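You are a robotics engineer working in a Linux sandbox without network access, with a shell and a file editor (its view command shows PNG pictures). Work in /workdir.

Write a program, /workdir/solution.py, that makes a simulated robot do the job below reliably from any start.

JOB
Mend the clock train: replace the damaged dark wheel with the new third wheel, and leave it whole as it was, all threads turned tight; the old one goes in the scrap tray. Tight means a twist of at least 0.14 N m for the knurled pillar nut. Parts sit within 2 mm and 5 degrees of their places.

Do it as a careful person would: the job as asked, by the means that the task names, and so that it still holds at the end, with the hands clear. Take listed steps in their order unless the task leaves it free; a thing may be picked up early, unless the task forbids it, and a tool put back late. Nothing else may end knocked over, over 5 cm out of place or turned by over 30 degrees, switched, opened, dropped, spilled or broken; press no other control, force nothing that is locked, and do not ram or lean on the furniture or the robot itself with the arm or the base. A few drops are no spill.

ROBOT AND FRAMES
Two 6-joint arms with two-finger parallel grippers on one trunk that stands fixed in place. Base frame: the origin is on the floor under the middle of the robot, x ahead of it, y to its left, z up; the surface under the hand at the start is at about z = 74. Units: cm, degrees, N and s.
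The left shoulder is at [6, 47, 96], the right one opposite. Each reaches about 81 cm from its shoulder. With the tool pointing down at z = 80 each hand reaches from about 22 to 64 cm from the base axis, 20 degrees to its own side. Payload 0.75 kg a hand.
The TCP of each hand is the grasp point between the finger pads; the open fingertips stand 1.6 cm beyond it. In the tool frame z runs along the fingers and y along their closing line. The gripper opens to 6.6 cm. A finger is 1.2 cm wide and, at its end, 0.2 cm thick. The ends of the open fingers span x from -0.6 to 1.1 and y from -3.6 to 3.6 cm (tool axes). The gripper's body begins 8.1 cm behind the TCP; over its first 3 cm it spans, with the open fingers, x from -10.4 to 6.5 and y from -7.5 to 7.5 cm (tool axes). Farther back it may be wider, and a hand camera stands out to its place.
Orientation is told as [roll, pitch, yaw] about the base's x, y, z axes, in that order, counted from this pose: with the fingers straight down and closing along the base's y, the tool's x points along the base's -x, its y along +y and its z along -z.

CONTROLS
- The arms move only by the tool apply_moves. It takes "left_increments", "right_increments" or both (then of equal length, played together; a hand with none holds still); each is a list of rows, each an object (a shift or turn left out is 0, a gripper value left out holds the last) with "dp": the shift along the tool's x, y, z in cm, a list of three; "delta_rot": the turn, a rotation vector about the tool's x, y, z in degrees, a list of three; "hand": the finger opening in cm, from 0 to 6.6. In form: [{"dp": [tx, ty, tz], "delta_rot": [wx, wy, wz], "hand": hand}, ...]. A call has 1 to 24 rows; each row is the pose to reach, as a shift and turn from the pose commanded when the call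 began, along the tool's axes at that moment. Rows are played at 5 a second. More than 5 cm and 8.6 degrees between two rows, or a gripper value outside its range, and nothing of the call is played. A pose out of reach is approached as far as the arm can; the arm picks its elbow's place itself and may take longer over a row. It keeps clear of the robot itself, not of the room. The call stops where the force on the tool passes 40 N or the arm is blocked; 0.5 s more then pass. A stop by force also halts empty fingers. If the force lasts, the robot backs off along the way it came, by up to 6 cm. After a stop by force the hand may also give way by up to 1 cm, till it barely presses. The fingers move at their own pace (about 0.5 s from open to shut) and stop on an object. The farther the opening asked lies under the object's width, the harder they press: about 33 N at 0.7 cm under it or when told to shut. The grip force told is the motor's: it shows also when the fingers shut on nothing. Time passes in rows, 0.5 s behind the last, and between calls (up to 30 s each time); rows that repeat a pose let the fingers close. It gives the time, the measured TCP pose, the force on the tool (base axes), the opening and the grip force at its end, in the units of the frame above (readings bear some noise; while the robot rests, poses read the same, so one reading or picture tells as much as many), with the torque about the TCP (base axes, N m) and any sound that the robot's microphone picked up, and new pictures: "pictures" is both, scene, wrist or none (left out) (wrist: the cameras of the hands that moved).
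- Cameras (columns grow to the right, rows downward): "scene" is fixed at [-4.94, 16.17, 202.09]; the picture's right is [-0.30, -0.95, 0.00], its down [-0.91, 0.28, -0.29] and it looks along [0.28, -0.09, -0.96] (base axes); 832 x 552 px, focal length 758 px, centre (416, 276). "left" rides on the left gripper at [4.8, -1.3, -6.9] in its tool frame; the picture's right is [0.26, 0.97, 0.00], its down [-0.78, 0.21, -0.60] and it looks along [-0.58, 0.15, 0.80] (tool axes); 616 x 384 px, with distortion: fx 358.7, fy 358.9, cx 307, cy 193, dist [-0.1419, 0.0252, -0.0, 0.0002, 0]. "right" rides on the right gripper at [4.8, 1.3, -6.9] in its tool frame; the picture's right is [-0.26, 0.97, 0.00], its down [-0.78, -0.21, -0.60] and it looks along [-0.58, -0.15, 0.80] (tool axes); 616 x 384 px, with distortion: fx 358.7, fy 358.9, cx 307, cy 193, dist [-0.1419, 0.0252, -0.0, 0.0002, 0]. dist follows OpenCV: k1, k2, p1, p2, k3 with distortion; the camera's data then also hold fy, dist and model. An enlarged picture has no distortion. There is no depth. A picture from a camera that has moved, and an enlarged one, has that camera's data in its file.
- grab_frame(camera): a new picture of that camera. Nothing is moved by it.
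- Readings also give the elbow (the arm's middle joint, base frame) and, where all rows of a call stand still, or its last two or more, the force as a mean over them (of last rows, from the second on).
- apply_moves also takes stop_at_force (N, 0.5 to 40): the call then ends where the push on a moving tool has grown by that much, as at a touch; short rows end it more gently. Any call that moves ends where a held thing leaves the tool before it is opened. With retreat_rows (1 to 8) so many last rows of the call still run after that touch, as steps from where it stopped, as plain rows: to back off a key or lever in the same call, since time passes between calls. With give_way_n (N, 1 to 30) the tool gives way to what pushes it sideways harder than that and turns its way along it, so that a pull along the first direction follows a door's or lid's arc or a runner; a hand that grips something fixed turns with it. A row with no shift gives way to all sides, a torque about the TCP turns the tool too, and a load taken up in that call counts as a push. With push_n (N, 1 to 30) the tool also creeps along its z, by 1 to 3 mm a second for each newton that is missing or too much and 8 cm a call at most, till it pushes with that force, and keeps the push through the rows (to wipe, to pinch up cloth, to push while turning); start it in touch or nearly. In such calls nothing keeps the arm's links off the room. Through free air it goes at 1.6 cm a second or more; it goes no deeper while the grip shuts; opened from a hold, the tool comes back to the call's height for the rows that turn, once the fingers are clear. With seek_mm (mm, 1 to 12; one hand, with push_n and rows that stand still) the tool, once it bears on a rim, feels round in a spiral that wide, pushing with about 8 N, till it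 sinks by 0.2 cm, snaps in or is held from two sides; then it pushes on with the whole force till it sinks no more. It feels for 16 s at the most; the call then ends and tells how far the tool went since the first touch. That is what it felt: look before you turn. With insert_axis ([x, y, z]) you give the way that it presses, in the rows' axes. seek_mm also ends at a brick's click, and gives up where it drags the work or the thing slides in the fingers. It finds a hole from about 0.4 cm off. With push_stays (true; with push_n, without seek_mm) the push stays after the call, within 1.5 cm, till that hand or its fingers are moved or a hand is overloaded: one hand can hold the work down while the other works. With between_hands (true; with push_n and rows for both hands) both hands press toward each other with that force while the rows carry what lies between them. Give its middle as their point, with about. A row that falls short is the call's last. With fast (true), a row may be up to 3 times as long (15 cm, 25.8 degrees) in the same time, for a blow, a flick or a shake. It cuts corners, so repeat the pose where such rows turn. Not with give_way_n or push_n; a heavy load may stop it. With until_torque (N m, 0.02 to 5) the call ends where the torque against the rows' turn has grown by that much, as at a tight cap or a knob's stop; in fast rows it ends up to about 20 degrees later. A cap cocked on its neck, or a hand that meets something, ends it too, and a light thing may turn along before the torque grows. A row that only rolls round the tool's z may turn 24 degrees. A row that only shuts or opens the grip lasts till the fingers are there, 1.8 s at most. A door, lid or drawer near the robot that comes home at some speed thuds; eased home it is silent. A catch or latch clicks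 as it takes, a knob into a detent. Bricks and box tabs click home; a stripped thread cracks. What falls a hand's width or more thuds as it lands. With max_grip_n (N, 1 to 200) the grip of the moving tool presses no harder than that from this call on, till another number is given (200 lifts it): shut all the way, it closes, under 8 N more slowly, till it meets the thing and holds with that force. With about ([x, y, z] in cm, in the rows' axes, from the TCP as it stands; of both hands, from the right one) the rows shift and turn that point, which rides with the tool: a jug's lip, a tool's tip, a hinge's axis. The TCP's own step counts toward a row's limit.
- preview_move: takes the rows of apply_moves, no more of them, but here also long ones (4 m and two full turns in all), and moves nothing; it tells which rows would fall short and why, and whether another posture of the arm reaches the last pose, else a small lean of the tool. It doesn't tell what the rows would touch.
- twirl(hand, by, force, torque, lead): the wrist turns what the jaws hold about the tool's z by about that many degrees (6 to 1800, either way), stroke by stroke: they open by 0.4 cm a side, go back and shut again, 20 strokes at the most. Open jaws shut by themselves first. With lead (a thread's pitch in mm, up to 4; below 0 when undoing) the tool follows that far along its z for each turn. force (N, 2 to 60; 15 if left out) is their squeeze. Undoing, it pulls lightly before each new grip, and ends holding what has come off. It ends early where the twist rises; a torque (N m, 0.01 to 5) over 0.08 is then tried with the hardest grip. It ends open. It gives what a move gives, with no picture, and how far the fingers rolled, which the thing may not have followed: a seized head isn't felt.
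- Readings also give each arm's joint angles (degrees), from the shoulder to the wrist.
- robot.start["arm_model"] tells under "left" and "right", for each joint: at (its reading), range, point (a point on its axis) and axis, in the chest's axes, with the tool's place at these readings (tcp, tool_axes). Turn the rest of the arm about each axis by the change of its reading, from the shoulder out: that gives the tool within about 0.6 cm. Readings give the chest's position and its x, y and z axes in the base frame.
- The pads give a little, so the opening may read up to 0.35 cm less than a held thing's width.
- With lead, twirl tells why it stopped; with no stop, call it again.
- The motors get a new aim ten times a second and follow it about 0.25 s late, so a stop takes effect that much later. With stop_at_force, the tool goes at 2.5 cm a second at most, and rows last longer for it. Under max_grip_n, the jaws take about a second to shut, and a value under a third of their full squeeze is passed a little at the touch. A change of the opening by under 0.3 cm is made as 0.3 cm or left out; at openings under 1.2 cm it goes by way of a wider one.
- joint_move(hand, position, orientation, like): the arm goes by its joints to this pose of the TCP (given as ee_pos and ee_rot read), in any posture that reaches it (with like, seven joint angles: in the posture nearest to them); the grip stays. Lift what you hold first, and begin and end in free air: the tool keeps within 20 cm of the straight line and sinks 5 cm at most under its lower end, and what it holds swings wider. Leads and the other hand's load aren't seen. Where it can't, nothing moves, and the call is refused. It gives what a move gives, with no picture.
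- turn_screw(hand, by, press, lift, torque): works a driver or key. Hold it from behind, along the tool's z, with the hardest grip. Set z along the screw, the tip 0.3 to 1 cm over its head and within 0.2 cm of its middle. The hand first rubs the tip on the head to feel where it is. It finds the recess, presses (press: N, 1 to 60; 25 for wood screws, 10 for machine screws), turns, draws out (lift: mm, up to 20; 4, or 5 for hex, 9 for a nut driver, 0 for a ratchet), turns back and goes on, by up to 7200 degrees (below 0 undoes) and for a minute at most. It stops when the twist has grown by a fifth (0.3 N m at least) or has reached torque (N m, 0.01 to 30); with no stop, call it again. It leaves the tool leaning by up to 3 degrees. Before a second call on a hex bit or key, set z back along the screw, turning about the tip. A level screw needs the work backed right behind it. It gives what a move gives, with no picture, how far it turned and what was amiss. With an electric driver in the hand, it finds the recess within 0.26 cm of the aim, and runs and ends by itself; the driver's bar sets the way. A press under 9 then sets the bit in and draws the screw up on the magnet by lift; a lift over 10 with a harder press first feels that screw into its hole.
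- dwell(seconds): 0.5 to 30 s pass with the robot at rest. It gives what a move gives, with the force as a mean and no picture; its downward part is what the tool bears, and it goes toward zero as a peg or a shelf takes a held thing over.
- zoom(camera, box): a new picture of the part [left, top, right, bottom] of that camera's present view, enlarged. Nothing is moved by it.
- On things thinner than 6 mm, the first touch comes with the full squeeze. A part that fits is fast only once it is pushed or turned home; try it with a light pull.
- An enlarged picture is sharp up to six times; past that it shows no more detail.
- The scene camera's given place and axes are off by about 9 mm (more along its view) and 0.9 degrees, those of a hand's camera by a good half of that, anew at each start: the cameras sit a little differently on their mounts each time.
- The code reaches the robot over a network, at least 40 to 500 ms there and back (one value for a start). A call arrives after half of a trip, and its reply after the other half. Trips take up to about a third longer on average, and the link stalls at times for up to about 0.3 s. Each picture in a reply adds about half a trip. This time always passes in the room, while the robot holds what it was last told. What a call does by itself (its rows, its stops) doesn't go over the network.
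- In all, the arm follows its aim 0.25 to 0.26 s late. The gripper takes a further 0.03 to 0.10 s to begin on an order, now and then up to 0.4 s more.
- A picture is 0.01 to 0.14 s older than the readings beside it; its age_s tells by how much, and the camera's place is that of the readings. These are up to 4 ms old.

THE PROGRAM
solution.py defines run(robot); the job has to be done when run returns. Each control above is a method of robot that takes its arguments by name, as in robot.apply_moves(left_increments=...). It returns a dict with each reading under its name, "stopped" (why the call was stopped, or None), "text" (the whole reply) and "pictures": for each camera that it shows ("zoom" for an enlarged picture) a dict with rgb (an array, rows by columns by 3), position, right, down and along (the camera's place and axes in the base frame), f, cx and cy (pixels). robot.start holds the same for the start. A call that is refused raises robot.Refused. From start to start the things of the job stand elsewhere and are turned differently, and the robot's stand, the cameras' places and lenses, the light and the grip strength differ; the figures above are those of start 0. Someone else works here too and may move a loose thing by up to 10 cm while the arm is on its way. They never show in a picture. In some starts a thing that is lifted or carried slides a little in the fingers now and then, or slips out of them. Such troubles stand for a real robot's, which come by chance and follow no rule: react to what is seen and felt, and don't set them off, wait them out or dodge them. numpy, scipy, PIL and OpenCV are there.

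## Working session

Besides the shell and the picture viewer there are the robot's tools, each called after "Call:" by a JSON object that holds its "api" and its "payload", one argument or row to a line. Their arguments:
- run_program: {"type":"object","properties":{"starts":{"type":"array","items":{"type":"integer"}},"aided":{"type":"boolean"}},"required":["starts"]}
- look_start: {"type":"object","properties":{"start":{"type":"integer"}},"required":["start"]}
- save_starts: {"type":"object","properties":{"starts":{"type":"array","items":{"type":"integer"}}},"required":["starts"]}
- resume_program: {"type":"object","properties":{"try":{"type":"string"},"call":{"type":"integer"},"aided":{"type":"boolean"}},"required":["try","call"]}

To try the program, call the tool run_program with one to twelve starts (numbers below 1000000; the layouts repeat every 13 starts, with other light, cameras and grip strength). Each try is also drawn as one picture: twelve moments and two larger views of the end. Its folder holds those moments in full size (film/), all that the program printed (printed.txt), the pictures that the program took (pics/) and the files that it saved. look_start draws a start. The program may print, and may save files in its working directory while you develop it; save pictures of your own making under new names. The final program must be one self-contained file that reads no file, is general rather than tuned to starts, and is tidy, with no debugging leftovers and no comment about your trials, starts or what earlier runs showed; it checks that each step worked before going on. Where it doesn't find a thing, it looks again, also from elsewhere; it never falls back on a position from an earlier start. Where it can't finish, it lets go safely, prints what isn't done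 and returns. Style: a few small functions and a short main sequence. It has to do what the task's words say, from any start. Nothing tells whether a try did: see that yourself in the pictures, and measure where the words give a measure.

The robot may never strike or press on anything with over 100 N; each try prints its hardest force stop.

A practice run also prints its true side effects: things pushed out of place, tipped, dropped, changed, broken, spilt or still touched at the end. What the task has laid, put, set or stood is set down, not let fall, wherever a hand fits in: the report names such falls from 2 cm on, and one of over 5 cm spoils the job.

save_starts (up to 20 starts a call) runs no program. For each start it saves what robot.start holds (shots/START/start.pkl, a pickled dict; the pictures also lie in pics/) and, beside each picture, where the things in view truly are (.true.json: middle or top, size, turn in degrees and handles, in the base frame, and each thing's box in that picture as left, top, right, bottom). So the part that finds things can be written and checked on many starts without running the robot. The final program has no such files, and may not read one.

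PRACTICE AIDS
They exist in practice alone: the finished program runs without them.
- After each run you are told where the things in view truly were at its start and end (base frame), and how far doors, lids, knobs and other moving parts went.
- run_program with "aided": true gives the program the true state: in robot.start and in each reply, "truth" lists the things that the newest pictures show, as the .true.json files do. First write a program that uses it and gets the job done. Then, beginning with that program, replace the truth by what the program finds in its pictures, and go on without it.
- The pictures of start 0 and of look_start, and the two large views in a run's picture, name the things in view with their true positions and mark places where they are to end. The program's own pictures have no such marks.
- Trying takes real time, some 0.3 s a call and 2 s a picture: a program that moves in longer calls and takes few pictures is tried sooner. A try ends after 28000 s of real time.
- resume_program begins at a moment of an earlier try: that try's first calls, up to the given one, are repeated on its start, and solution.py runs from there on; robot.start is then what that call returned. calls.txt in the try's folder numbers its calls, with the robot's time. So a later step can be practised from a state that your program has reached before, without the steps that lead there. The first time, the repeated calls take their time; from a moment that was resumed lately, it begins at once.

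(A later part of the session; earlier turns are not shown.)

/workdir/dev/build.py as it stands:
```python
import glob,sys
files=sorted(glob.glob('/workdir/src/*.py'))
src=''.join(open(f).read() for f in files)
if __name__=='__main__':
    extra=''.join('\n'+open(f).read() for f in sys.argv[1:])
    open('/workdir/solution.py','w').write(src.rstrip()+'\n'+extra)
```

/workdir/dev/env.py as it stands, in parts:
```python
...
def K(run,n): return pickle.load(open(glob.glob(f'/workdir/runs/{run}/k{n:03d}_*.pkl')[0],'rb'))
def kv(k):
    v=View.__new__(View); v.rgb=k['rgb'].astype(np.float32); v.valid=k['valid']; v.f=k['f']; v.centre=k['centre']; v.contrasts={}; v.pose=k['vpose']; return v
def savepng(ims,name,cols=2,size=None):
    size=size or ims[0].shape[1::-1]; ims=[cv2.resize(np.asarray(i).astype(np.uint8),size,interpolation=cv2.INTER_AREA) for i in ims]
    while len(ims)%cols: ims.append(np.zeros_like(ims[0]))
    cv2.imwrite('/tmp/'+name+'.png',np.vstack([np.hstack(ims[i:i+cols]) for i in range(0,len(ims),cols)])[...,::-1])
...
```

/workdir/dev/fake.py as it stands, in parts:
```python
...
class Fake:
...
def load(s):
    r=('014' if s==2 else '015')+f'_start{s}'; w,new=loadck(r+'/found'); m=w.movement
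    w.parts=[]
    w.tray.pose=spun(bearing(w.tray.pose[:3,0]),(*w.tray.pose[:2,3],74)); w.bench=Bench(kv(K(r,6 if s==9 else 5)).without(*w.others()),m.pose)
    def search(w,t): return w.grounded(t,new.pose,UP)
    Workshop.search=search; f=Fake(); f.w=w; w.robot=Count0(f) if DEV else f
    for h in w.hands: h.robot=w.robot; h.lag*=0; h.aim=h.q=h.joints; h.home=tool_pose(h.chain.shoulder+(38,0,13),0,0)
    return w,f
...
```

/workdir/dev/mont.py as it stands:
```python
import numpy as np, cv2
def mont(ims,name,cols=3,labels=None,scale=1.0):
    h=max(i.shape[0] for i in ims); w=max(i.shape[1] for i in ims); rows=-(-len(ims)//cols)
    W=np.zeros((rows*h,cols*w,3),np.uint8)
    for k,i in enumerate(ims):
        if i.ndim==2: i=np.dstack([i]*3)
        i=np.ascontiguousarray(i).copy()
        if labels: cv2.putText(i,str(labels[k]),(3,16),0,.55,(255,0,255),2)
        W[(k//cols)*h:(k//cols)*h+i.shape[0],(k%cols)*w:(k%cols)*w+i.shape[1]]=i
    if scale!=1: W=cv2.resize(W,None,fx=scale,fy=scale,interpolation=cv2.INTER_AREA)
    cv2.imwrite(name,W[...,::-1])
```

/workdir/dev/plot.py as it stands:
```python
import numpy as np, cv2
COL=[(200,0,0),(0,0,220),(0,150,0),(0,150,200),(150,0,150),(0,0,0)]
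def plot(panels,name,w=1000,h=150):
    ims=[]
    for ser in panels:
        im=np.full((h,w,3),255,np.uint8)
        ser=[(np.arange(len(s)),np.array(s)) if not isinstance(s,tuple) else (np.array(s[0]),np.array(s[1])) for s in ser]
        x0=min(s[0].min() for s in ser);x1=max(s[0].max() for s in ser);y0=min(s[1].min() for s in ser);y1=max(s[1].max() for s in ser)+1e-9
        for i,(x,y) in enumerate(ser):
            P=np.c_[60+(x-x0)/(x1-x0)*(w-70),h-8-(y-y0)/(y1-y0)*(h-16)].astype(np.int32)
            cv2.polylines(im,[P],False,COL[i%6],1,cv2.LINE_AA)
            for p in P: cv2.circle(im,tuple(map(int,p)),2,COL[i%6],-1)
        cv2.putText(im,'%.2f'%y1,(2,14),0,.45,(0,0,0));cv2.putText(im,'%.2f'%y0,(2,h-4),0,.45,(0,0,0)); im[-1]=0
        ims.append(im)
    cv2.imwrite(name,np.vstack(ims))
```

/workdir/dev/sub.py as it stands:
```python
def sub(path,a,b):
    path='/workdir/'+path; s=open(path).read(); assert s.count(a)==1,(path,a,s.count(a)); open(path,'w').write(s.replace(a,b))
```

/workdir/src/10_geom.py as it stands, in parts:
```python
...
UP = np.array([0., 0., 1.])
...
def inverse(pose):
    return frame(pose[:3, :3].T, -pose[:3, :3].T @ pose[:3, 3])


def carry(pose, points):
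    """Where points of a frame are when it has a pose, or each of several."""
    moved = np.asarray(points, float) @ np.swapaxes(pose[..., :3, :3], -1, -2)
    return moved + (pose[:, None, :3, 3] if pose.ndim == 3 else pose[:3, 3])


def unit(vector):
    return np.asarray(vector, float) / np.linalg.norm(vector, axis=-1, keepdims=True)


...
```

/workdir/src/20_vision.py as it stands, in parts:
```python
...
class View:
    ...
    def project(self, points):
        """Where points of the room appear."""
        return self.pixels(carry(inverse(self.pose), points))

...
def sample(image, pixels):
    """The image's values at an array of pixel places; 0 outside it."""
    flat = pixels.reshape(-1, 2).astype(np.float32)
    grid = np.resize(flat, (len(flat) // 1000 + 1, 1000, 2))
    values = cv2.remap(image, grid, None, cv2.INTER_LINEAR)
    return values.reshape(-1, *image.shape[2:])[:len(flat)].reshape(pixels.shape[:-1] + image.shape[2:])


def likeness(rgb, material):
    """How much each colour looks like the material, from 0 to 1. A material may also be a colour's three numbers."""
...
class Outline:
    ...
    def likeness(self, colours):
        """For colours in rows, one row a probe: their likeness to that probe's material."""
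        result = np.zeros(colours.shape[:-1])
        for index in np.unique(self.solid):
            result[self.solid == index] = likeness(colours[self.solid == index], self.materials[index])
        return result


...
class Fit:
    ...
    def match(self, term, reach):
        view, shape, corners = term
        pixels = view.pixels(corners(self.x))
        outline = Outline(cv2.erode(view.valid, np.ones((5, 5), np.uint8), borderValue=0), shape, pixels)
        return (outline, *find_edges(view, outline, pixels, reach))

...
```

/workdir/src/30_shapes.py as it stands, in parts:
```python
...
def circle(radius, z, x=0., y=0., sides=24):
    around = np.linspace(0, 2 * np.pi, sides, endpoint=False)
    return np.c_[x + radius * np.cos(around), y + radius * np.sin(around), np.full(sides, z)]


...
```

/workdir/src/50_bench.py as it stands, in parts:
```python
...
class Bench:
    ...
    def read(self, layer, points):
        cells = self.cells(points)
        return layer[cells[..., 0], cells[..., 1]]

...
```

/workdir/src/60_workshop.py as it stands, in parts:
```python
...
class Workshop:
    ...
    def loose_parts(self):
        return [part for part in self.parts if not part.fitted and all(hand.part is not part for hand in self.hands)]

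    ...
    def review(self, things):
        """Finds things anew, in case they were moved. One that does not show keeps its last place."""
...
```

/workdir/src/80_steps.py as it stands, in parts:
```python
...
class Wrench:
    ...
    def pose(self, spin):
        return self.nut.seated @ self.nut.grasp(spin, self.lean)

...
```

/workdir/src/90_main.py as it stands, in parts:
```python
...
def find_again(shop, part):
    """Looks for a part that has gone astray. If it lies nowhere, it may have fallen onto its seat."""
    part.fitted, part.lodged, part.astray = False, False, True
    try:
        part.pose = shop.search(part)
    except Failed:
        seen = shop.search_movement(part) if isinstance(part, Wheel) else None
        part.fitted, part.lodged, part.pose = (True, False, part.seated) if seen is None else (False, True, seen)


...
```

View /tmp/a.png

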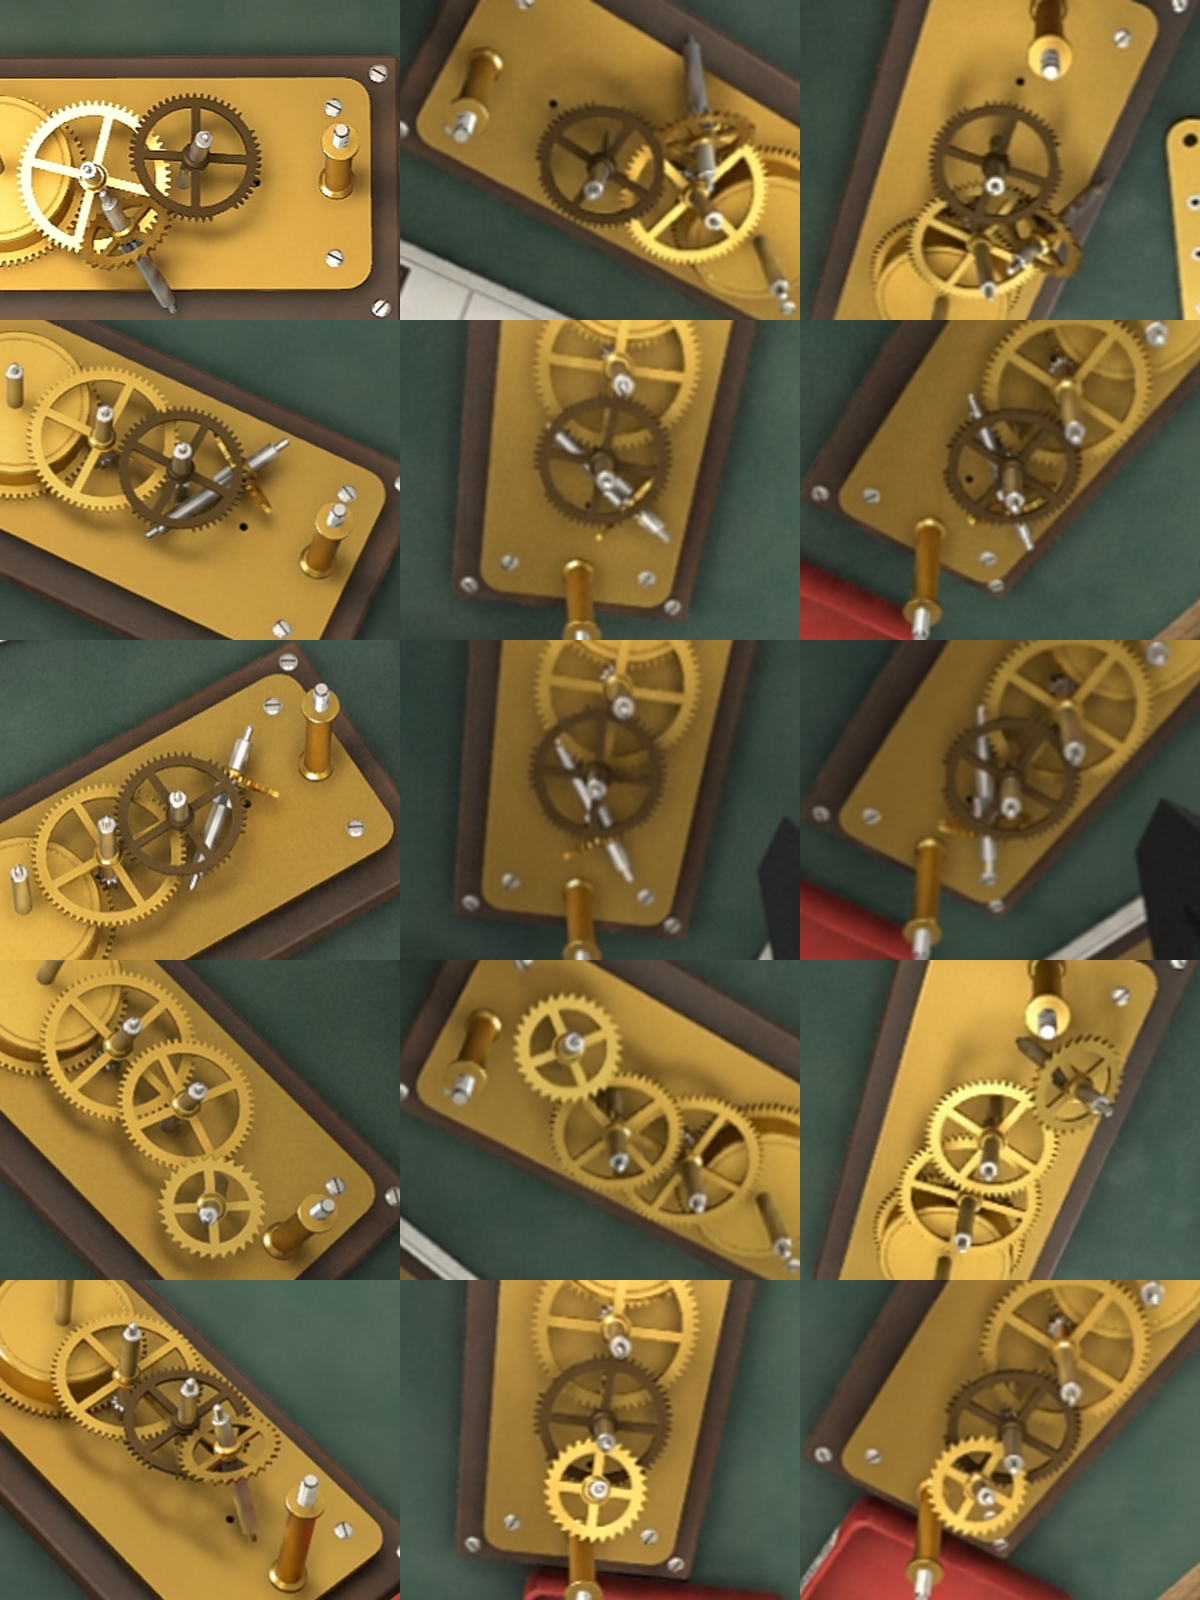

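```bash
cd /workdir; for s in 133 134; do awk '/^DROP damaged/{c++} c==1' runs/045_start$s/log.txt | grep "spot k" | head -9 | cut -c1-120; done; cat > /tmp/a.py <<'E'
exec(open('dev/env.py').read())
import re
ims=[]
for s,name in ((133,'damaged'),(134,'damaged'),(126,'damaged'),(124,'escape')):
    L=open(f'runs/045_start{s}/log.txt').read().split('\n')
    i=min(j for j,l in enumerate(L) if l.startswith('DROP '+name))
    n=[int(re.search(r'k(\d+)',l)[1]) for l in L[i:] if 'spot k' in l][0]
    k=K(f'045_start{s}',n); print(s,[l[:120] for l in L[i:] if 'spot k' in l][:1]); ims.append(k['rgb'])
savepng(ims,'a',2,(830,550))
E
python3 /tmp/a.py
```

```text
  spot k31 damaged wheel False [44.57 -0.97 76.01] az -84 tilt 121 sup 0.61 n 49 cpu 0.6
  spot k32 damaged wheel False [44.59 -0.98 75.99] az -83 tilt 121 sup 0.65 n 55 cpu 0.5
  spot k33 damaged wheel False [44.56 -1.   76.04] az -84 tilt 122 sup 0.61 n 49 cpu 0.6
  spot k34 damaged wheel False [60.19 -9.16 75.76] az 52 tilt 60 sup 0.24 n 20 cpu 0.5
  spot k35 damaged wheel False [ 45.82 -20.84  76.03] az -44 tilt 127 sup 0.20 n 24 cpu 0.5
  spot k36 damaged wheel False [ 41.81 -16.8   75.79] az -52 tilt 61 sup 0.19 n 21 cpu 0.5
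  spot k37 damaged wheel False [ 41.82 -16.81  75.76] az -51 tilt 63 sup 0.17 n 19 cpu 0.5
  spot k38 damaged wheel False [44.98 -9.25 75.99] az 55 tilt 55 sup 0.33 n 24 cpu 0.5
  spot k39 damaged wheel False [ 31.34 -17.55  75.97] az -134 tilt 128 sup 0.23 n 21 cpu 0.5
  spot k68 damaged wheel False [ 35.14 -12.95  75.84] az 103 tilt 64 sup 0.34 n 44 cpu 0.7
  spot k69 damaged wheel False [25.81 11.4  75.91] az 84 tilt 60 sup 0.71 n 60 cpu 0.7
  spot k70 damaged wheel False [25.82 11.4  75.89] az 84 tilt 60 sup 0.70 n 62 cpu 0.7
  spot k71 damaged wheel False [ 35.15 -16.17  75.83] az 105 tilt 61 sup 0.18 n 28 cpu 0.7
  spot k72 damaged wheel False [35.11 -9.24 75.87] az -104 tilt 61 sup 0.15 n 24 cpu 0.7
  spot k73 damaged wheel False [52.47 -6.56 75.87] az -1 tilt 59 sup 0.27 n 36 cpu 0.8
  spot k74 damaged wheel False [ 39.89 -23.72  75.79] az -147 tilt 65 sup 0.18 n 30 cpu 0.8
  spot k75 damaged wheel False [ 29.45 -25.74  75.8 ] az 1 tilt 53 sup 0.30 n 27 cpu 0.7
  spot k76 damaged wheel False [ 37.82 -25.66  75.82] az -1 tilt 61 sup 0.32 n 27 cpu 0.6
133 ['  spot k31 damaged wheel False [44.57 -0.97 76.01] az -84 tilt 121 sup 0.61 n 49 cpu 0.6']
134 ['  spot k68 damaged wheel False [ 35.14 -12.95  75.84] az 103 tilt 64 sup 0.34 n 44 cpu 0.7']
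126 ['  spot k31 damaged wheel True [43.48 -5.89 76.39] az 23 tilt 60 sup 0.76 n 117 cpu 0.5']
124 ['  spot k23 escape wheel True [44.18 -2.58 76.49] az -69 tilt 55 sup 0.55 n 68 cpu 0.6']
```

View /tmp/a.png

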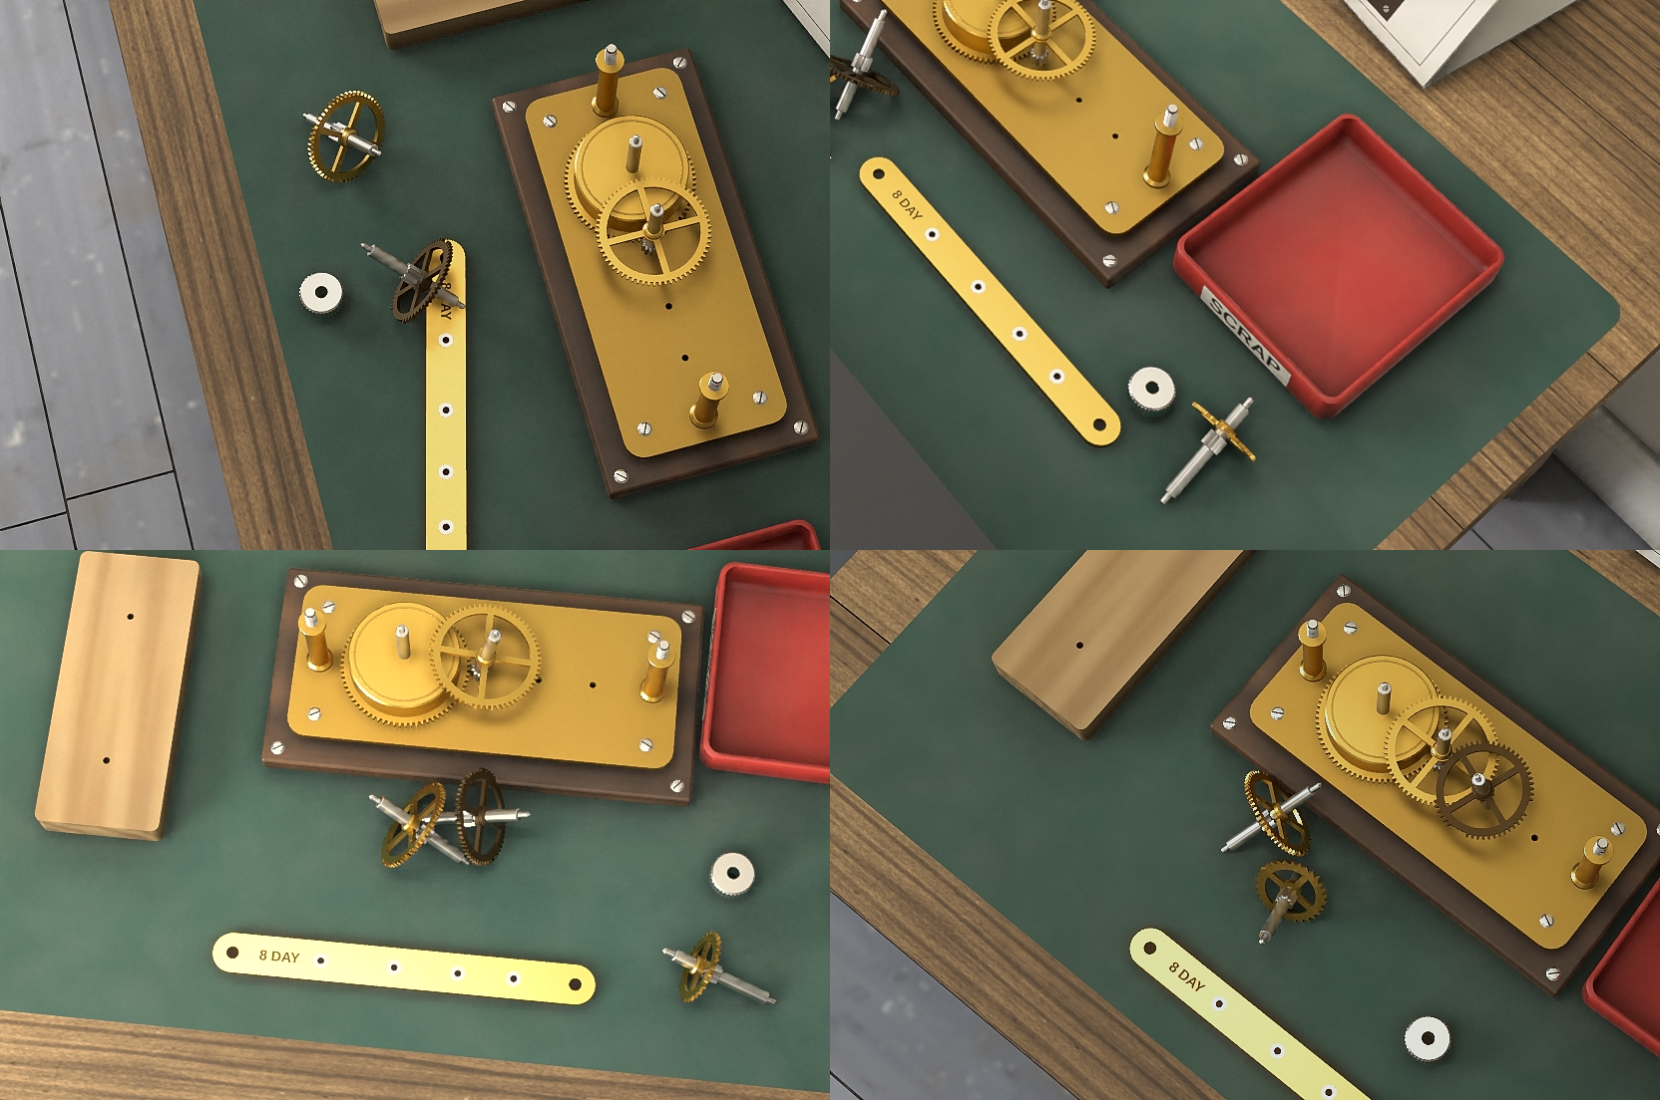

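```bash
cd /workdir; cat > dev/wcol.py <<'E'
exec(open('dev/env.py').read())
import re,os
rows=[]
for d in sorted(glob.glob('runs/04[1345]_start*')+glob.glob('runs/03[019]_start*')):
    if not os.path.exists(d+'/log.txt'): continue
    for l in open(d+'/log.txt'):
        m=re.match(r'\s+spot k(\d+) (new|damaged) wheel True',l)
        if not m: continue
        k=K(d[5:],int(m[1])); v=kv(k); P=k['fitpose']
        eye=carry(inverse(P),v.pose[:3,3]); z=3.75 if eye[2]>3.6 else 3.5
        ring=circle(2.07,z,sides=72); pts=carry(P,ring); px=v.project(pts); ok=sample(v.valid,px)>0
        if ok.sum()<10: continue
        c=sample(v.rgb,px)[ok]; rows.append((d[5:],int(m[1]),m[2],abs(unit(eye-UP*3.6)[2]),c,v.f>400))
pickle.dump(rows,open('/tmp/wcol.pkl','wb'))
E
python3 dev/wcol.py; cat > /tmp/a.py <<'E'
exec(open('dev/env.py').read())
rows=pickle.load(open('/tmp/wcol.pkl','rb'))
for name in ('new','damaged'):
  for scene in (True,False):
    R=[r for r in rows if r[2]==name and r[5]==scene]
    f=np.array([likeness(r[4],'bright').mean() for r in R]); y=np.array([np.percentile(np.log((r[4][:,1]+4)/(r[4][:,2]+4)),75) for r in R])
    print(name,scene,len(R),'bright',np.percentile(f,[0,2,10,50,90,98,100]),'yellow',np.percentile(y,[0,2,10,50,90,98,100]))
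    o=np.argsort(f)[::1 if name=='new' else -1][:6]; print('   ',[(R[i][0],R[i][1],round(float(f[i]),2),round(float(R[i][3]),2)) for i in o])
E
python3 /tmp/a.py
```

```text
new True 95 bright [0.54 0.69 0.75 0.86 0.96 1.   1.  ] yellow [0.42 0.64 0.67 0.85 1.03 1.16 1.27]
    [('043_start62', 5, 0.54, 0.37), ('030_start36', 5, 0.62, 0.16), ('044_start123', 6, 0.69, 0.3), ('041_start4', 5, 0.7, 0.19), ('039_start39', 45, 0.71, 0.5), ('031_start44', 5, 0.71, 0.17)]
new False 150 bright [0.05 0.52 0.71 0.93 0.99 1.   1.  ] yellow [0.26 0.63 0.68 0.92 1.08 1.13 1.16]
    [('039_start57', 41, 0.05, 0.9), ('039_start41', 41, 0.15, 0.8), ('031_start22', 36, 0.43, 0.61), ('030_start36', 39, 0.53, 0.19), ('041_start6', 27, 0.56, 0.19), ('030_start41', 39, 0.6, 0.21)]
damaged True 62 bright [0.04 0.08 0.1  0.26 0.76 0.87 0.89] yellow [0.28 0.35 0.42 0.49 0.69 1.13 1.14]
    [('045_start126', 48, 0.89, 0.75), ('045_start124', 36, 0.87, 0.72), ('045_start124', 40, 0.87, 0.71), ('045_start124', 38, 0.86, 0.71), ('045_start126', 31, 0.86, 0.35), ('045_start134', 101, 0.8, 0.01)]
damaged False 48 bright [0.03 0.03 0.06 0.17 0.82 0.89 0.97] yellow [0.29 0.31 0.41 0.5  0.71 0.78 0.79]
    [('045_start126', 46, 0.97, 0.96), ('045_start131', 89, 0.89, 0.81), ('045_start126', 33, 0.88, 0.29), ('030_start30', 37, 0.85, 0.61), ('043_start66', 30, 0.85, 0.57), ('030_start36', 31, 0.81, 0.55)]
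```

```bash
cd /workdir; python3 - <<'E'
exec(open('dev/sub.py').read())
sub('src/90_main.py','''    """Looks for a part that has gone astray. If it lies nowhere, it may have fallen onto its seat."""
    part.fitted, part.lodged, part.astray = False, False, True
''','''    """Looks for a part that has gone astray, and first for what it may have hit. If it lies nowhere, it is on its seat."""
    part.fitted, part.lodged, part.astray = False, False, True
    shop.review([other for other in shop.loose_parts() if other is not part])
''')
E
python3 dev/fake.py t11 5 | tail -1 | cut -c1-150; python3 dev/build.py dev/t_common.py dev/t11.py; cat dev/sum.py | head -30
```

```text
5 sim 594 calls 256 cpu 17 l86(-18,10,-150) r91(17,-12,156) r24(-1,-11,-0) <esc 0.50 24,-31 az14> r32(23,-14,10) -39 l28 r34 r37 r105 l110
"""Short summary of a batch: python3 dev/sum.py RUN"""
import sys,glob,re
for d in sorted(glob.glob(f'/workdir/runs/{int(sys.argv[1]):03d}_start*')):
    out=[]; L=open(d+'/log.txt').read().split('\n')
    for l in L:
        if l.startswith('== '): w=l.split(); out.append(f'\n  [{w[1][:4]} {w[2]} {float(w[-2]):.0f} {w[-1]}]' if w[2]=='first' and 'take' in w[1] or w[2]=='new' else f'[{w[1][:4]} {w[2]} {float(w[-2]):.0f}]')
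        elif 'PECK' in l: out.append('p'+re.search(r'rise (\S+)',l)[1])
        elif l.startswith('   touch'): out.append('seek'+re.sub(r'\s+',' ',l.split('end ')[1].split(' stopped')[0]))
        elif 'gauge False' in l: out.append('g!')
        elif 'sight' in l and 'False' in l: out.append('s!')
        elif 'spot' in l and 'False' in l: out.append('o!')
        elif 'tighten' in l: out.append('T' if 'True' in l else 'T!')
        elif l.startswith('   pull'): out.append('off' if 'True' in l else 'held')
        elif l.startswith(' STRAIGHTEN'): out.append('STR:'+l.split()[1][:3]+l.split()[3])
        elif l.startswith(' LODGED'): out.append('LODGED'+('-' if 'None' in l else '+'))
        elif 'heard' in l: out.append('<'+l.split('heard: ')[1].split('|')[0].strip()+'>')
        elif l.startswith(('Trying','Stopped','CRASH')): out.append('**'+l[:110]+'**')
    print(d.split('/')[-1],*out)
```

Call:
{"api": "run_program", "payload": {
  "starts": [136,137,138,139,140,141,142,143,144,145,146,147],
  "aided": true
}}

```text
start 136: the program ran to its end; ended at 1295 s after 745 calls; force stops 0; side effects: none; picture: runs/046_start136/film.png
truly, at the start (base frame, cm): spring barrel middle [38.5, 8.2, 78.9], turned -90.0 degrees; centre wheel middle [38.5, 4.5, 78.9], turned -90.0 degrees; third wheel middle [47.5, 6.8, 75.7], turned -34.0 degrees; escape wheel middle [38.5, -1.6, 78.9], turned -90.0 degrees; train bridge middle [38.5, 4.0, 81.8], turned -90.0 degrees; knurled pillar nut middle [38.5, 12.7, 82.7], turned -90.0 degrees; knurled pillar nut middle [38.5, -4.7, 82.7], turned -90.0 degrees; damaged dark wheel middle [38.5, 1.2, 78.9], turned -90.0 degrees; scrap top [35.5, -16.5, 74.4], turned -90.0 degrees; scrap tray middle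 [35.5, -16.5, 75.2], turned -90.0 degrees; wheel block middle [36.0, 23.0, 75.0], turned -90.0 degrees; sweep hand middle [25.5, 43.5, 76.1], turned -90.0 degrees
truly, at the end (base frame, cm): 
Trying again: the train bridge slipped out of the fingers.
 Trying again: the second pillar nut slipped out of the fingers.
 Trying again: the second pillar nut does not go into its place.
 Trying again: the second pillar nut does not go into its place.
 Stopped: the second pillar nut does not go into its place. Not done: fit the second pillar nut, fit the first pillar nut.

start 137: the program ran to its end; ended at 930 s after 458 calls; force stops 0; side effects: none; picture: runs/046_start137/film.png
truly, at the start (base frame, cm): spring barrel middle [50.7, -10.8, 78.9], turned -135.0 degrees; centre wheel middle [48.1, -13.5, 78.9], turned -135.0 degrees; third wheel middle [42.4, -2.3, 75.7], turned -130.0 degrees; escape wheel middle [43.8, -17.7, 78.9], turned -135.0 degrees; train bridge middle [47.7, -13.8, 81.8], turned -135.0 degrees; knurled pillar nut middle [53.9, -7.6, 82.7], turned -135.0 degrees; knurled pillar nut middle [41.6, -19.9, 82.7], turned -135.0 degrees; damaged dark wheel middle [45.8, -15.7, 78.9], turned -135.0 degrees; scrap top [36.9, -27.3, 74.4], turned 47.0 degrees; scrap tray middle [36.9, -27.3, 75.2], turned 47.0 degrees; leaflet middle [73.3, -25.6, 87.3], turned -136.0 degrees; wheel block middle [59.4, 1.4, 75.0], turned -135.0 degrees
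truly, at the end (base frame, cm): spring barrel middle [50.7, -10.8, 78.9], turned -135.0 degrees; centre wheel middle [48.1, -13.5, 78.9], turned -135.0 degrees; third wheel middle [45.8, -15.7, 78.9], turned 27.0 degrees; escape wheel middle [43.8, -17.7, 78.9], turned 171.0 degrees; train bridge middle [47.8, -13.8, 81.8], turned -135.0 degrees; knurled pillar nut middle [53.9, -7.6, 82.7], turned -82.0 degrees; knurled pillar nut middle [41.6, -19.9, 82.7], turned -75.0 degrees; damaged dark wheel middle [37.0, -27.2, 76.1], turned 120.0 degrees; scrap top [36.9, -27.3, 74.4], turned 47.0 degrees; scrap tray middle [36.9, -27.3, 75.2], turned 47.0 degrees; leaflet middle [73.3, -25.6, 87.3], turned -136.0 degrees
Trying again: the first pillar nut slipped out of the fingers.

start 138: the program ran to its end; ended at 935 s after 433 calls; force stops 0; side effects: none; picture: runs/046_start138/film.png
truly, at the start (base frame, cm): spring barrel middle [50.7, -10.8, 78.9], turned -135.0 degrees; centre wheel middle [48.1, -13.5, 78.9], turned -135.0 degrees; third wheel middle [32.9, -16.9, 75.7], turned -64.0 degrees; escape wheel middle [43.8, -17.7, 78.9], turned -135.0 degrees; train bridge middle [47.7, -13.8, 81.8], turned -135.0 degrees; knurled pillar nut middle [53.9, -7.6, 82.7], turned -135.0 degrees; knurled pillar nut middle [41.6, -19.9, 82.7], turned -135.0 degrees; damaged dark wheel middle [45.8, -15.7, 78.9], turned -135.0 degrees; scrap top [31.1, -26.2, 74.4], turned -135.0 degrees; scrap tray middle [31.1, -26.2, 75.2], turned -135.0 degrees; leaflet middle [59.1, -30.3, 87.3], turned -133.0 degrees; wheel block middle [59.4, 1.4, 75.0], turned -135.0 degrees; sweep hand middle [66.5, 23.3, 76.1], turned -135.0 degrees
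truly, at the end (base frame, cm): spring barrel middle [50.7, -10.8, 78.9], turned -135.0 degrees; centre wheel middle [48.1, -13.5, 78.9], turned -135.0 degrees; third wheel middle [45.8, -15.8, 78.9], turned 119.0 degrees; escape wheel middle [43.8, -17.7, 78.9], turned 177.0 degrees; train bridge middle [47.8, -13.8, 81.8], turned -135.0 degrees; knurled pillar nut middle [53.9, -7.6, 82.7], turned -132.0 degrees; knurled pillar nut middle [41.6, -19.9, 82.7], turned -89.0 degrees; damaged dark wheel middle [31.1, -26.4, 76.2], turned -89.0 degrees; scrap top [31.0, -26.2, 74.4], turned -134.0 degrees; leaflet middle [59.1, -30.3, 87.3], turned -133.0 degrees; scrap tray middle [31.0, -26.2, 75.2], turned -134.0 degrees

start 139: the program ran to its end; ended at 947 s after 506 calls; force stops 0; side effects: none; picture: runs/046_start139/film.png
truly, at the start (base frame, cm): spring barrel middle [50.7, -10.8, 78.9], turned -135.0 degrees; centre wheel middle [48.1, -13.5, 78.9], turned -135.0 degrees; third wheel middle [38.3, -9.0, 75.7], turned -97.0 degrees; escape wheel middle [43.8, -17.7, 78.9], turned -135.0 degrees; train bridge middle [47.7, -13.8, 81.8], turned -135.0 degrees; knurled pillar nut middle [53.9, -7.6, 82.7], turned -135.0 degrees; knurled pillar nut middle [41.6, -19.9, 82.7], turned -135.0 degrees; damaged dark wheel middle [45.8, -15.7, 78.9], turned -135.0 degrees; scrap top [36.3, -27.9, 74.4], turned 133.0 degrees; scrap tray middle [36.3, -27.9, 75.2], turned 133.0 degrees; wheel block middle [59.4, 1.4, 75.0], turned -135.0 degrees; leaflet middle [73.2, -24.6, 87.3], turned -150.0 degrees
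truly, at the end (base frame, cm): spring barrel middle [50.7, -10.8, 78.9], turned -135.0 degrees; centre wheel middle [48.1, -13.5, 78.9], turned -135.0 degrees; third wheel middle [45.8, -15.7, 78.9], turned 5.0 degrees; escape wheel middle [43.8, -17.8, 78.9], turned -161.0 degrees; train bridge middle [47.7, -13.8, 81.8], turned -135.0 degrees; knurled pillar nut middle [53.9, -7.6, 82.7], turned -111.0 degrees; knurled pillar nut middle [41.6, -19.9, 82.7], turned -76.0 degrees; damaged dark wheel middle [32.8, -27.3, 76.2], turned -158.0 degrees; scrap top [36.3, -27.9, 74.4], turned 133.0 degrees; scrap tray middle [36.3, -27.9, 75.2], turned 133.0 degrees

start 140: the program ran to its end; ended at 824 s after 430 calls; force stops 0; side effects: ct escape on the floor; picture: runs/046_start140/film.png
truly, at the start (base frame, cm): spring barrel middle [54.2, -7.3, 78.9], turned -135.0 degrees; centre wheel middle [51.6, -9.9, 78.9], turned -135.0 degrees; third wheel middle [51.5, 0.7, 75.8], turned 143.0 degrees; escape wheel middle [47.3, -14.2, 78.9], turned -135.0 degrees; train bridge middle [51.3, -10.3, 81.8], turned -135.0 degrees; knurled pillar nut middle [57.4, -4.1, 82.7], turned -135.0 degrees; knurled pillar nut middle [45.1, -16.4, 82.7], turned -135.0 degrees; damaged dark wheel middle [49.3, -12.2, 78.9], turned -135.0 degrees; scrap top [34.6, -22.6, 74.4], turned -135.0 degrees; scrap tray middle [34.6, -22.6, 75.2], turned -135.0 degrees; leaflet middle [70.8, -20.6, 87.3], turned -127.0 degrees; wheel block middle [62.9, 4.9, 75.0], turned -135.0 degrees
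truly, at the end (base frame, cm): spring barrel middle [54.2, -7.3, 78.9], turned -135.0 degrees; centre wheel middle [51.6, -9.9, 78.9], turned -135.0 degrees; third wheel middle [49.3, -12.2, 78.9], turned 37.0 degrees; train bridge middle [41.4, -1.9, 74.2], turned -120.0 degrees; knurled pillar nut middle [28.1, -9.2, 74.7], turned 25.0 degrees; knurled pillar nut middle [42.1, -31.8, 74.7], turned -80.0 degrees; damaged dark wheel middle [34.8, -22.7, 76.1], turned -90.0 degrees; scrap top [34.5, -22.7, 74.4], turned -134.0 degrees; scrap tray middle [34.5, -22.7, 75.2], turned -134.0 degrees
Trying again: the first pillar nut slipped out of the fingers.
 Trying again: the escape wheel slipped out of the fingers.
 Trying again: the escape wheel lies out of reach.
 Trying again: the escape wheel lies out of reach.
 Stopped: the escape wheel lies out of reach. Not done: fit the escape wheel, fit the train bridge, fit the second pillar nut, fit the first pillar nut

start 141: the program ran to its end; ended at 119 s after 59 calls; force stops 0; side effects: none; picture: runs/046_start141/film.png
truly, at the start (base frame, cm): spring barrel middle [38.5, 8.2, 78.9], turned -90.0 degrees; centre wheel middle [38.5, 4.5, 78.9], turned -90.0 degrees; third wheel middle [43.9, 7.4, 76.9], turned 176.0 degrees; escape wheel middle [38.5, -1.6, 78.9], turned -90.0 degrees; train bridge middle [38.5, 4.0, 81.8], turned -90.0 degrees; knurled pillar nut middle [38.5, 12.7, 82.7], turned -90.0 degrees; knurled pillar nut middle [38.5, -4.7, 82.7], turned -90.0 degrees; damaged dark wheel middle [38.5, 1.3, 78.9], turned -90.0 degrees; scrap top [35.5, -16.5, 74.4], turned -90.0 degrees; scrap tray middle [35.5, -16.5, 75.2], turned -90.0 degrees; wheel block middle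 [36.0, 23.0, 75.0], turned -90.0 degrees; leaflet middle [62.0, 15.7, 87.3], turned -85.0 degrees
truly, at the end (base frame, cm): third wheel middle [43.9, 7.4, 76.9], turned 176.0 degrees; glazed clock bezel middle [42.0, 54.5, 74.7], turned -90.0 degrees; long clock hand middle [25.8, 49.0, 76.0], turned -90.0 degrees; hour stud middle [27.9, 59.8, 76.1], turned -90.0 degrees; sweep hand middle [25.5, 43.5, 76.1], turned -90.0 degrees; short clock hand middle [24.9, 54.5, 76.0], turned -90.0 degrees; hands board middle [25.7, 53.0, 75.0], turned -90.0 degrees; hour stud middle [23.5, 59.8, 76.1], turned -90.0 degrees; wheel block middle [36.0, 23.0, 75.0], turned -90.0 degrees; leaflet middle [66.3, 73.5, 87.3], turned -90.0 degrees; wooden clock case middle [42.8, 73.5, 75.1], turned -90.0 degrees; leaflet middle [62.0, 15.7, 87.3], turned -85.0 degrees
Stopped: the new wheel is nowhere to be seen. Not done: find the parts and mend the train.

start 142: the program ran to its end; ended at 888 s after 389 calls; force stops 0; side effects: none; picture: runs/046_start142/film.png
truly, at the start (base frame, cm): spring barrel middle [38.5, 8.2, 78.9], turned -90.0 degrees; centre wheel middle [38.5, 4.5, 78.9], turned -90.0 degrees; third wheel middle [48.9, 17.0, 75.7], turned 48.0 degrees; escape wheel middle [38.5, -1.6, 78.9], turned -90.0 degrees; train bridge middle [38.5, 4.0, 81.8], turned -90.0 degrees; knurled pillar nut middle [38.5, 12.7, 82.7], turned -90.0 degrees; knurled pillar nut middle [38.5, -4.7, 82.7], turned -90.0 degrees; damaged dark wheel middle [38.5, 1.2, 78.9], turned -90.0 degrees; scrap top [35.5, -16.5, 74.4], turned -90.0 degrees; scrap tray middle [35.5, -16.5, 75.2], turned -90.0 degrees; wheel block middle [36.0, 23.0,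 75.0], turned -90.0 degrees; leaflet middle [65.9, 5.2, 87.3], turned -97.0 degrees; sweep hand middle [25.5, 43.5, 76.1], turned -90.0 degrees; long clock hand middle [25.9, 49.0, 76.0], turned -90.0 degrees
truly, at the end (base frame, cm): spring barrel middle [38.5, 8.2, 78.9], turned -90.0 degrees; centre wheel middle [38.5, 4.5, 78.9], turned -90.0 degrees; third wheel middle [38.5, 1.2, 78.9], turned 3.0 degrees; escape wheel middle [38.5, -1.6, 78.9], turned 167.0 degrees; train bridge middle [38.5, 4.0, 81.8], turned -90.0 degrees; knurled pillar nut middle [38.5, 12.7, 82.7], turned -40.0 degrees; knurled pillar nut middle [38.5, -4.7, 82.7], turned -33.0 degrees; damaged dark wheel middle [35.5, -16.3, 76.1], turned -131.0 degrees; scrap top [35.5, -16.5, 74.4], turned -90.0 degrees; glazed clock bezel middle [42.0, 54.5, 74.7], turned -90.0 degrees; long clock hand middle [25.9, 49.0, 76.0], turned -90.0 degrees; sweep hand middle [25.5, 43.5, 76.1], turned -90.0 degrees; short clock hand middle [25.0, 54.5, 76.0], turned -90.0 degrees; hour stud middle [27.9, 59.8, 76.1], turned -90.0 degrees; hands board middle [25.7, 53.0, 75.0], turned -90.0 degrees; hour stud middle [23.5, 59.8, 76.1], turned -90.0 degrees

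start 143: the program ran to its end; ended at 1095 s after 489 calls; force stops 0; side effects: none; picture: runs/046_start143/film.png
truly, at the start (base frame, cm): spring barrel middle [38.5, 8.2, 78.9], turned -90.0 degrees; centre wheel middle [38.5, 4.5, 78.9], turned -90.0 degrees; third wheel middle [30.8, 17.0, 75.7], turned 88.0 degrees; escape wheel middle [38.5, -1.6, 78.9], turned -90.0 degrees; train bridge middle [38.5, 4.0, 81.8], turned -90.0 degrees; knurled pillar nut middle [38.5, 12.7, 82.7], turned -90.0 degrees; knurled pillar nut middle [38.5, -4.7, 82.7], turned -90.0 degrees; damaged dark wheel middle [38.5, 1.3, 78.9], turned -90.0 degrees; scrap top [35.5, -16.5, 74.4], turned -90.0 degrees; scrap tray middle [35.5, -16.5, 75.2], turned -90.0 degrees; wheel block middle [36.0, 23.0, 75.0], turned -90.0 degrees; leaflet middle [60.8, 6.8, 87.3], turned -101.0 degrees
truly, at the end (base frame, cm): spring barrel middle [38.5, 8.2, 78.9], turned -90.0 degrees; centre wheel middle [38.5, 4.5, 78.9], turned -90.0 degrees; third wheel middle [38.5, 1.2, 78.9], turned -72.0 degrees; escape wheel middle [38.5, -1.6, 78.9], turned -102.0 degrees; train bridge middle [38.5, 4.0, 81.8], turned -90.0 degrees; knurled pillar nut middle [38.5, 12.7, 82.7], turned -27.0 degrees; knurled pillar nut middle [38.5, -4.7, 82.7], turned -38.0 degrees; damaged dark wheel middle [35.8, -16.2, 76.1], turned 152.0 degrees; scrap top [35.5, -16.5, 74.4], turned -90.0 degrees; glazed clock bezel middle [42.0, 54.5, 74.7], turned -90.0 degrees; hour stud middle [27.9, 59.8, 76.1], turned -90.0 degrees; long clock hand middle [25.8, 49.0, 76.0], turned -90.0 degrees; short clock hand middle [24.9, 54.5, 76.0], turned -90.0 degrees; sweep hand middle [25.5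, 43.5, 76.1], turned -90.0 degrees; hands board middle [25.7, 53.0, 75.0], turned -90.0 degrees; hour stud middle [23.5, 59.8, 76.1], turned -90.0 degrees

start 144: the program ran to its end; ended at 727 s after 380 calls; force stops 0; side effects: none; picture: runs/046_start144/film.png
truly, at the start (base frame, cm): spring barrel middle [38.5, 8.2, 78.9], turned -90.0 degrees; centre wheel middle [38.5, 4.5, 78.9], turned -90.0 degrees; third wheel middle [46.3, -2.5, 75.8], turned 167.0 degrees; escape wheel middle [38.5, -1.6, 78.9], turned -90.0 degrees; train bridge middle [38.5, 4.0, 81.8], turned -90.0 degrees; knurled pillar nut middle [38.5, 12.7, 82.7], turned -90.0 degrees; knurled pillar nut middle [38.5, -4.7, 82.7], turned -90.0 degrees; damaged dark wheel middle [38.5, 1.2, 78.9], turned -90.0 degrees; scrap top [35.5, -16.5, 74.4], turned -90.0 degrees; scrap tray middle [35.5, -16.5, 75.2], turned -90.0 degrees; wheel block middle [36.0, 23.0, 75.0], turned -90.0 degrees; leaflet middle [68.1, 7.6, 87.3], turned -86.0 degrees; sweep hand middle [25.5, 43.5, 76.1], turned -90.0 degrees; long clock hand middle [25.9, 49.0, 76.0], turned -90.0 degrees
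truly, at the end (base frame, cm): spring barrel middle [38.5, 8.2, 78.9], turned -90.0 degrees; centre wheel middle [38.5, 4.5, 78.9], turned -90.0 degrees; third wheel middle [38.5, 1.2, 78.9], turned -71.0 degrees; escape wheel middle [38.5, -1.6, 78.9], turned -47.0 degrees; train bridge middle [38.5, 4.0, 81.8], turned -90.0 degrees; knurled pillar nut middle [38.5, 12.7, 82.7], turned -7.0 degrees; knurled pillar nut middle [38.5, -4.7, 82.7], turned -27.0 degrees; damaged dark wheel middle [35.4, -16.4, 76.1], turned -116.0 degrees; scrap top [35.5, -16.5, 74.4], turned -90.0 degrees; glazed clock bezel middle [42.0, 54.5, 74.7], turned -90.0 degrees; long clock hand middle [25.9, 49.0, 76.0], turned -90.0 degrees; sweep hand middle [25.5, 43.5, 76.1], turned -90.0 degrees; hands board middle [25.7, 53.0, 75.0], turned -90.0 degrees; wheel block middle [36.0, 23.0, 75.0], turned -90.0 degrees; leaflet middle [66.4, 73.5, 87.3], turned -90.0 degrees

start 145: the program ran to its end; ended at 1095 s after 566 calls; force stops 0; side effects: none; picture: runs/046_start145/film.png
truly, at the start (base frame, cm): spring barrel middle [54.2, -7.3, 78.9], turned -135.0 degrees; centre wheel middle [51.6, -9.9, 78.9], turned -135.0 degrees; third wheel middle [50.6, 18.2, 75.7], turned 56.0 degrees; escape wheel middle [47.3, -14.2, 78.9], turned -135.0 degrees; train bridge middle [51.3, -10.3, 81.8], turned -135.0 degrees; knurled pillar nut middle [57.4, -4.1, 82.7], turned -135.0 degrees; knurled pillar nut middle [45.1, -16.4, 82.7], turned -135.0 degrees; damaged dark wheel middle [49.3, -12.2, 78.9], turned -135.0 degrees; scrap top [34.6, -22.6, 74.4], turned -135.0 degrees; scrap tray middle [34.6, -22.6, 75.2], turned -135.0 degrees; wheel block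 middle [55.7, 10.5, 75.0], turned -129.0 degrees; leaflet middle [72.5, -24.0, 87.3], turned -151.0 degrees
truly, at the end (base frame, cm): spring barrel middle [54.2, -7.3, 78.9], turned -135.0 degrees; centre wheel middle [51.6, -9.9, 78.9], turned -135.0 degrees; third wheel middle [49.3, -12.2, 78.9], turned -8.0 degrees; escape wheel middle [47.3, -14.2, 78.9], turned 167.0 degrees; train bridge middle [51.2, -10.2, 81.8], turned -135.0 degrees; knurled pillar nut middle [57.4, -4.1, 82.7], turned -156.0 degrees; knurled pillar nut middle [45.1, -16.4, 82.7], turned -84.0 degrees; damaged dark wheel middle [34.6, -22.7, 76.1], turned -90.0 degrees; scrap top [34.6, -22.6, 74.4], turned -135.0 degrees; scrap tray middle [34.6, -22.6, 75.2], turned -135.0 degrees; leaflet middle [72.5, -24.0, 87.3], turned -151.0 degrees
Trying again: the second pillar nut slipped out of the fingers.

start 146: the program ran to its end; ended at 892 s after 478 calls; force stops 0; side effects: none; picture: runs/046_start146/film.png
truly, at the start (base frame, cm): spring barrel middle [54.2, -7.3, 78.9], turned -135.0 degrees; centre wheel middle [51.6, -9.9, 78.9], turned -135.0 degrees; third wheel middle [49.4, 7.2, 75.7], turned -51.0 degrees; escape wheel middle [47.3, -14.2, 78.9], turned -135.0 degrees; train bridge middle [51.3, -10.3, 81.8], turned -135.0 degrees; knurled pillar nut middle [57.4, -4.1, 82.7], turned -135.0 degrees; knurled pillar nut middle [45.1, -16.4, 82.7], turned -135.0 degrees; damaged dark wheel middle [49.3, -12.2, 78.9], turned -135.0 degrees; scrap top [34.6, -22.6, 74.4], turned -135.0 degrees; scrap tray middle [34.6, -22.6, 75.2], turned -135.0 degrees
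truly, at the end (base frame, cm): spring barrel middle [54.2, -7.3, 78.9], turned -135.0 degrees; centre wheel middle [51.6, -9.9, 78.9], turned -135.0 degrees; third wheel middle [49.3, -12.2, 78.9], turned 17.0 degrees; escape wheel middle [47.3, -14.2, 78.9], turned 176.0 degrees; train bridge middle [51.3, -10.2, 81.8], turned -135.0 degrees; knurled pillar nut middle [57.4, -4.1, 82.7], turned -122.0 degrees; knurled pillar nut middle [45.1, -16.4, 82.7], turned -73.0 degrees; damaged dark wheel middle [34.7, -22.6, 76.1], turned -90.0 degrees; scrap top [34.6, -22.6, 74.4], turned -135.0 degrees; leaflet middle [69.8, -27.8, 87.3], turned -116.0 degrees; scrap tray middle [34.6, -22.6, 75.2], turned -135.0 degrees

start 147: the program ran to its end; ended at 725 s after 385 calls; force stops 0; side effects: none; picture: runs/046_start147/film.png
truly, at the start (base frame, cm): spring barrel middle [38.5, 8.2, 78.9], turned -90.0 degrees; centre wheel middle [38.5, 4.5, 78.9], turned -90.0 degrees; third wheel middle [28.4, 9.8, 75.7], turned 100.0 degrees; escape wheel middle [38.5, -1.6, 78.9], turned -90.0 degrees; train bridge middle [38.5, 4.0, 81.8], turned -90.0 degrees; knurled pillar nut middle [38.5, 12.7, 82.7], turned -90.0 degrees; knurled pillar nut middle [38.5, -4.7, 82.7], turned -90.0 degrees; damaged dark wheel middle [38.5, 1.3, 78.9], turned -90.0 degrees; scrap top [42.8, -13.3, 74.4], turned -91.0 degrees; wheel block middle [36.0, 23.0, 75.0], turned -90.0 degrees; scrap tray middle [42.8, -13.3, 75.2], turned -91.0 degrees; leaflet middle [66.9, 10.4, 87.3], turned -97.0 degrees; sweep hand middle [25.5, 43.5, 76.1], turned -90.0 degrees; long clock hand middle [25.8, 49.0, 76.0], turned -90.0 degrees
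truly, at the end (base frame, cm): spring barrel middle [38.5, 8.2, 78.9], turned -90.0 degrees; centre wheel middle [38.5, 4.5, 78.9], turned -90.0 degrees; third wheel middle [38.5, 1.2, 78.9], turned 31.0 degrees; escape wheel middle [38.5, -1.6, 78.9], turned -25.0 degrees; train bridge middle [38.5, 4.0, 81.8], turned -90.0 degrees; knurled pillar nut middle [38.5, 12.7, 82.7], turned -144.0 degrees; knurled pillar nut middle [38.5, -4.7, 82.7], turned -37.0 degrees; damaged dark wheel middle [42.8, -13.3, 76.1], turned -146.0 degrees; scrap top [42.8, -13.3, 74.4], turned -91.0 degrees; glazed clock bezel middle [42.0, 54.5, 74.7], turned -90.0 degrees; long clock hand middle [25.8, 49.0, 76.0], turned -90.0 degrees; sweep hand middle [25.5, 43.5, 76.1], turned -90.0 degrees; hour stud middle [27.9, 59.8, 76.1], turned -90.0 degrees; short clock hand middle [24.9, 54.5, 76.0], turned -90.0 degrees; hands board middle [25.7, 53.0, 75.0], turned -90.0 degrees; hour stud middle [23.5, 59.8, 76.1], turned -90.0 degrees
```

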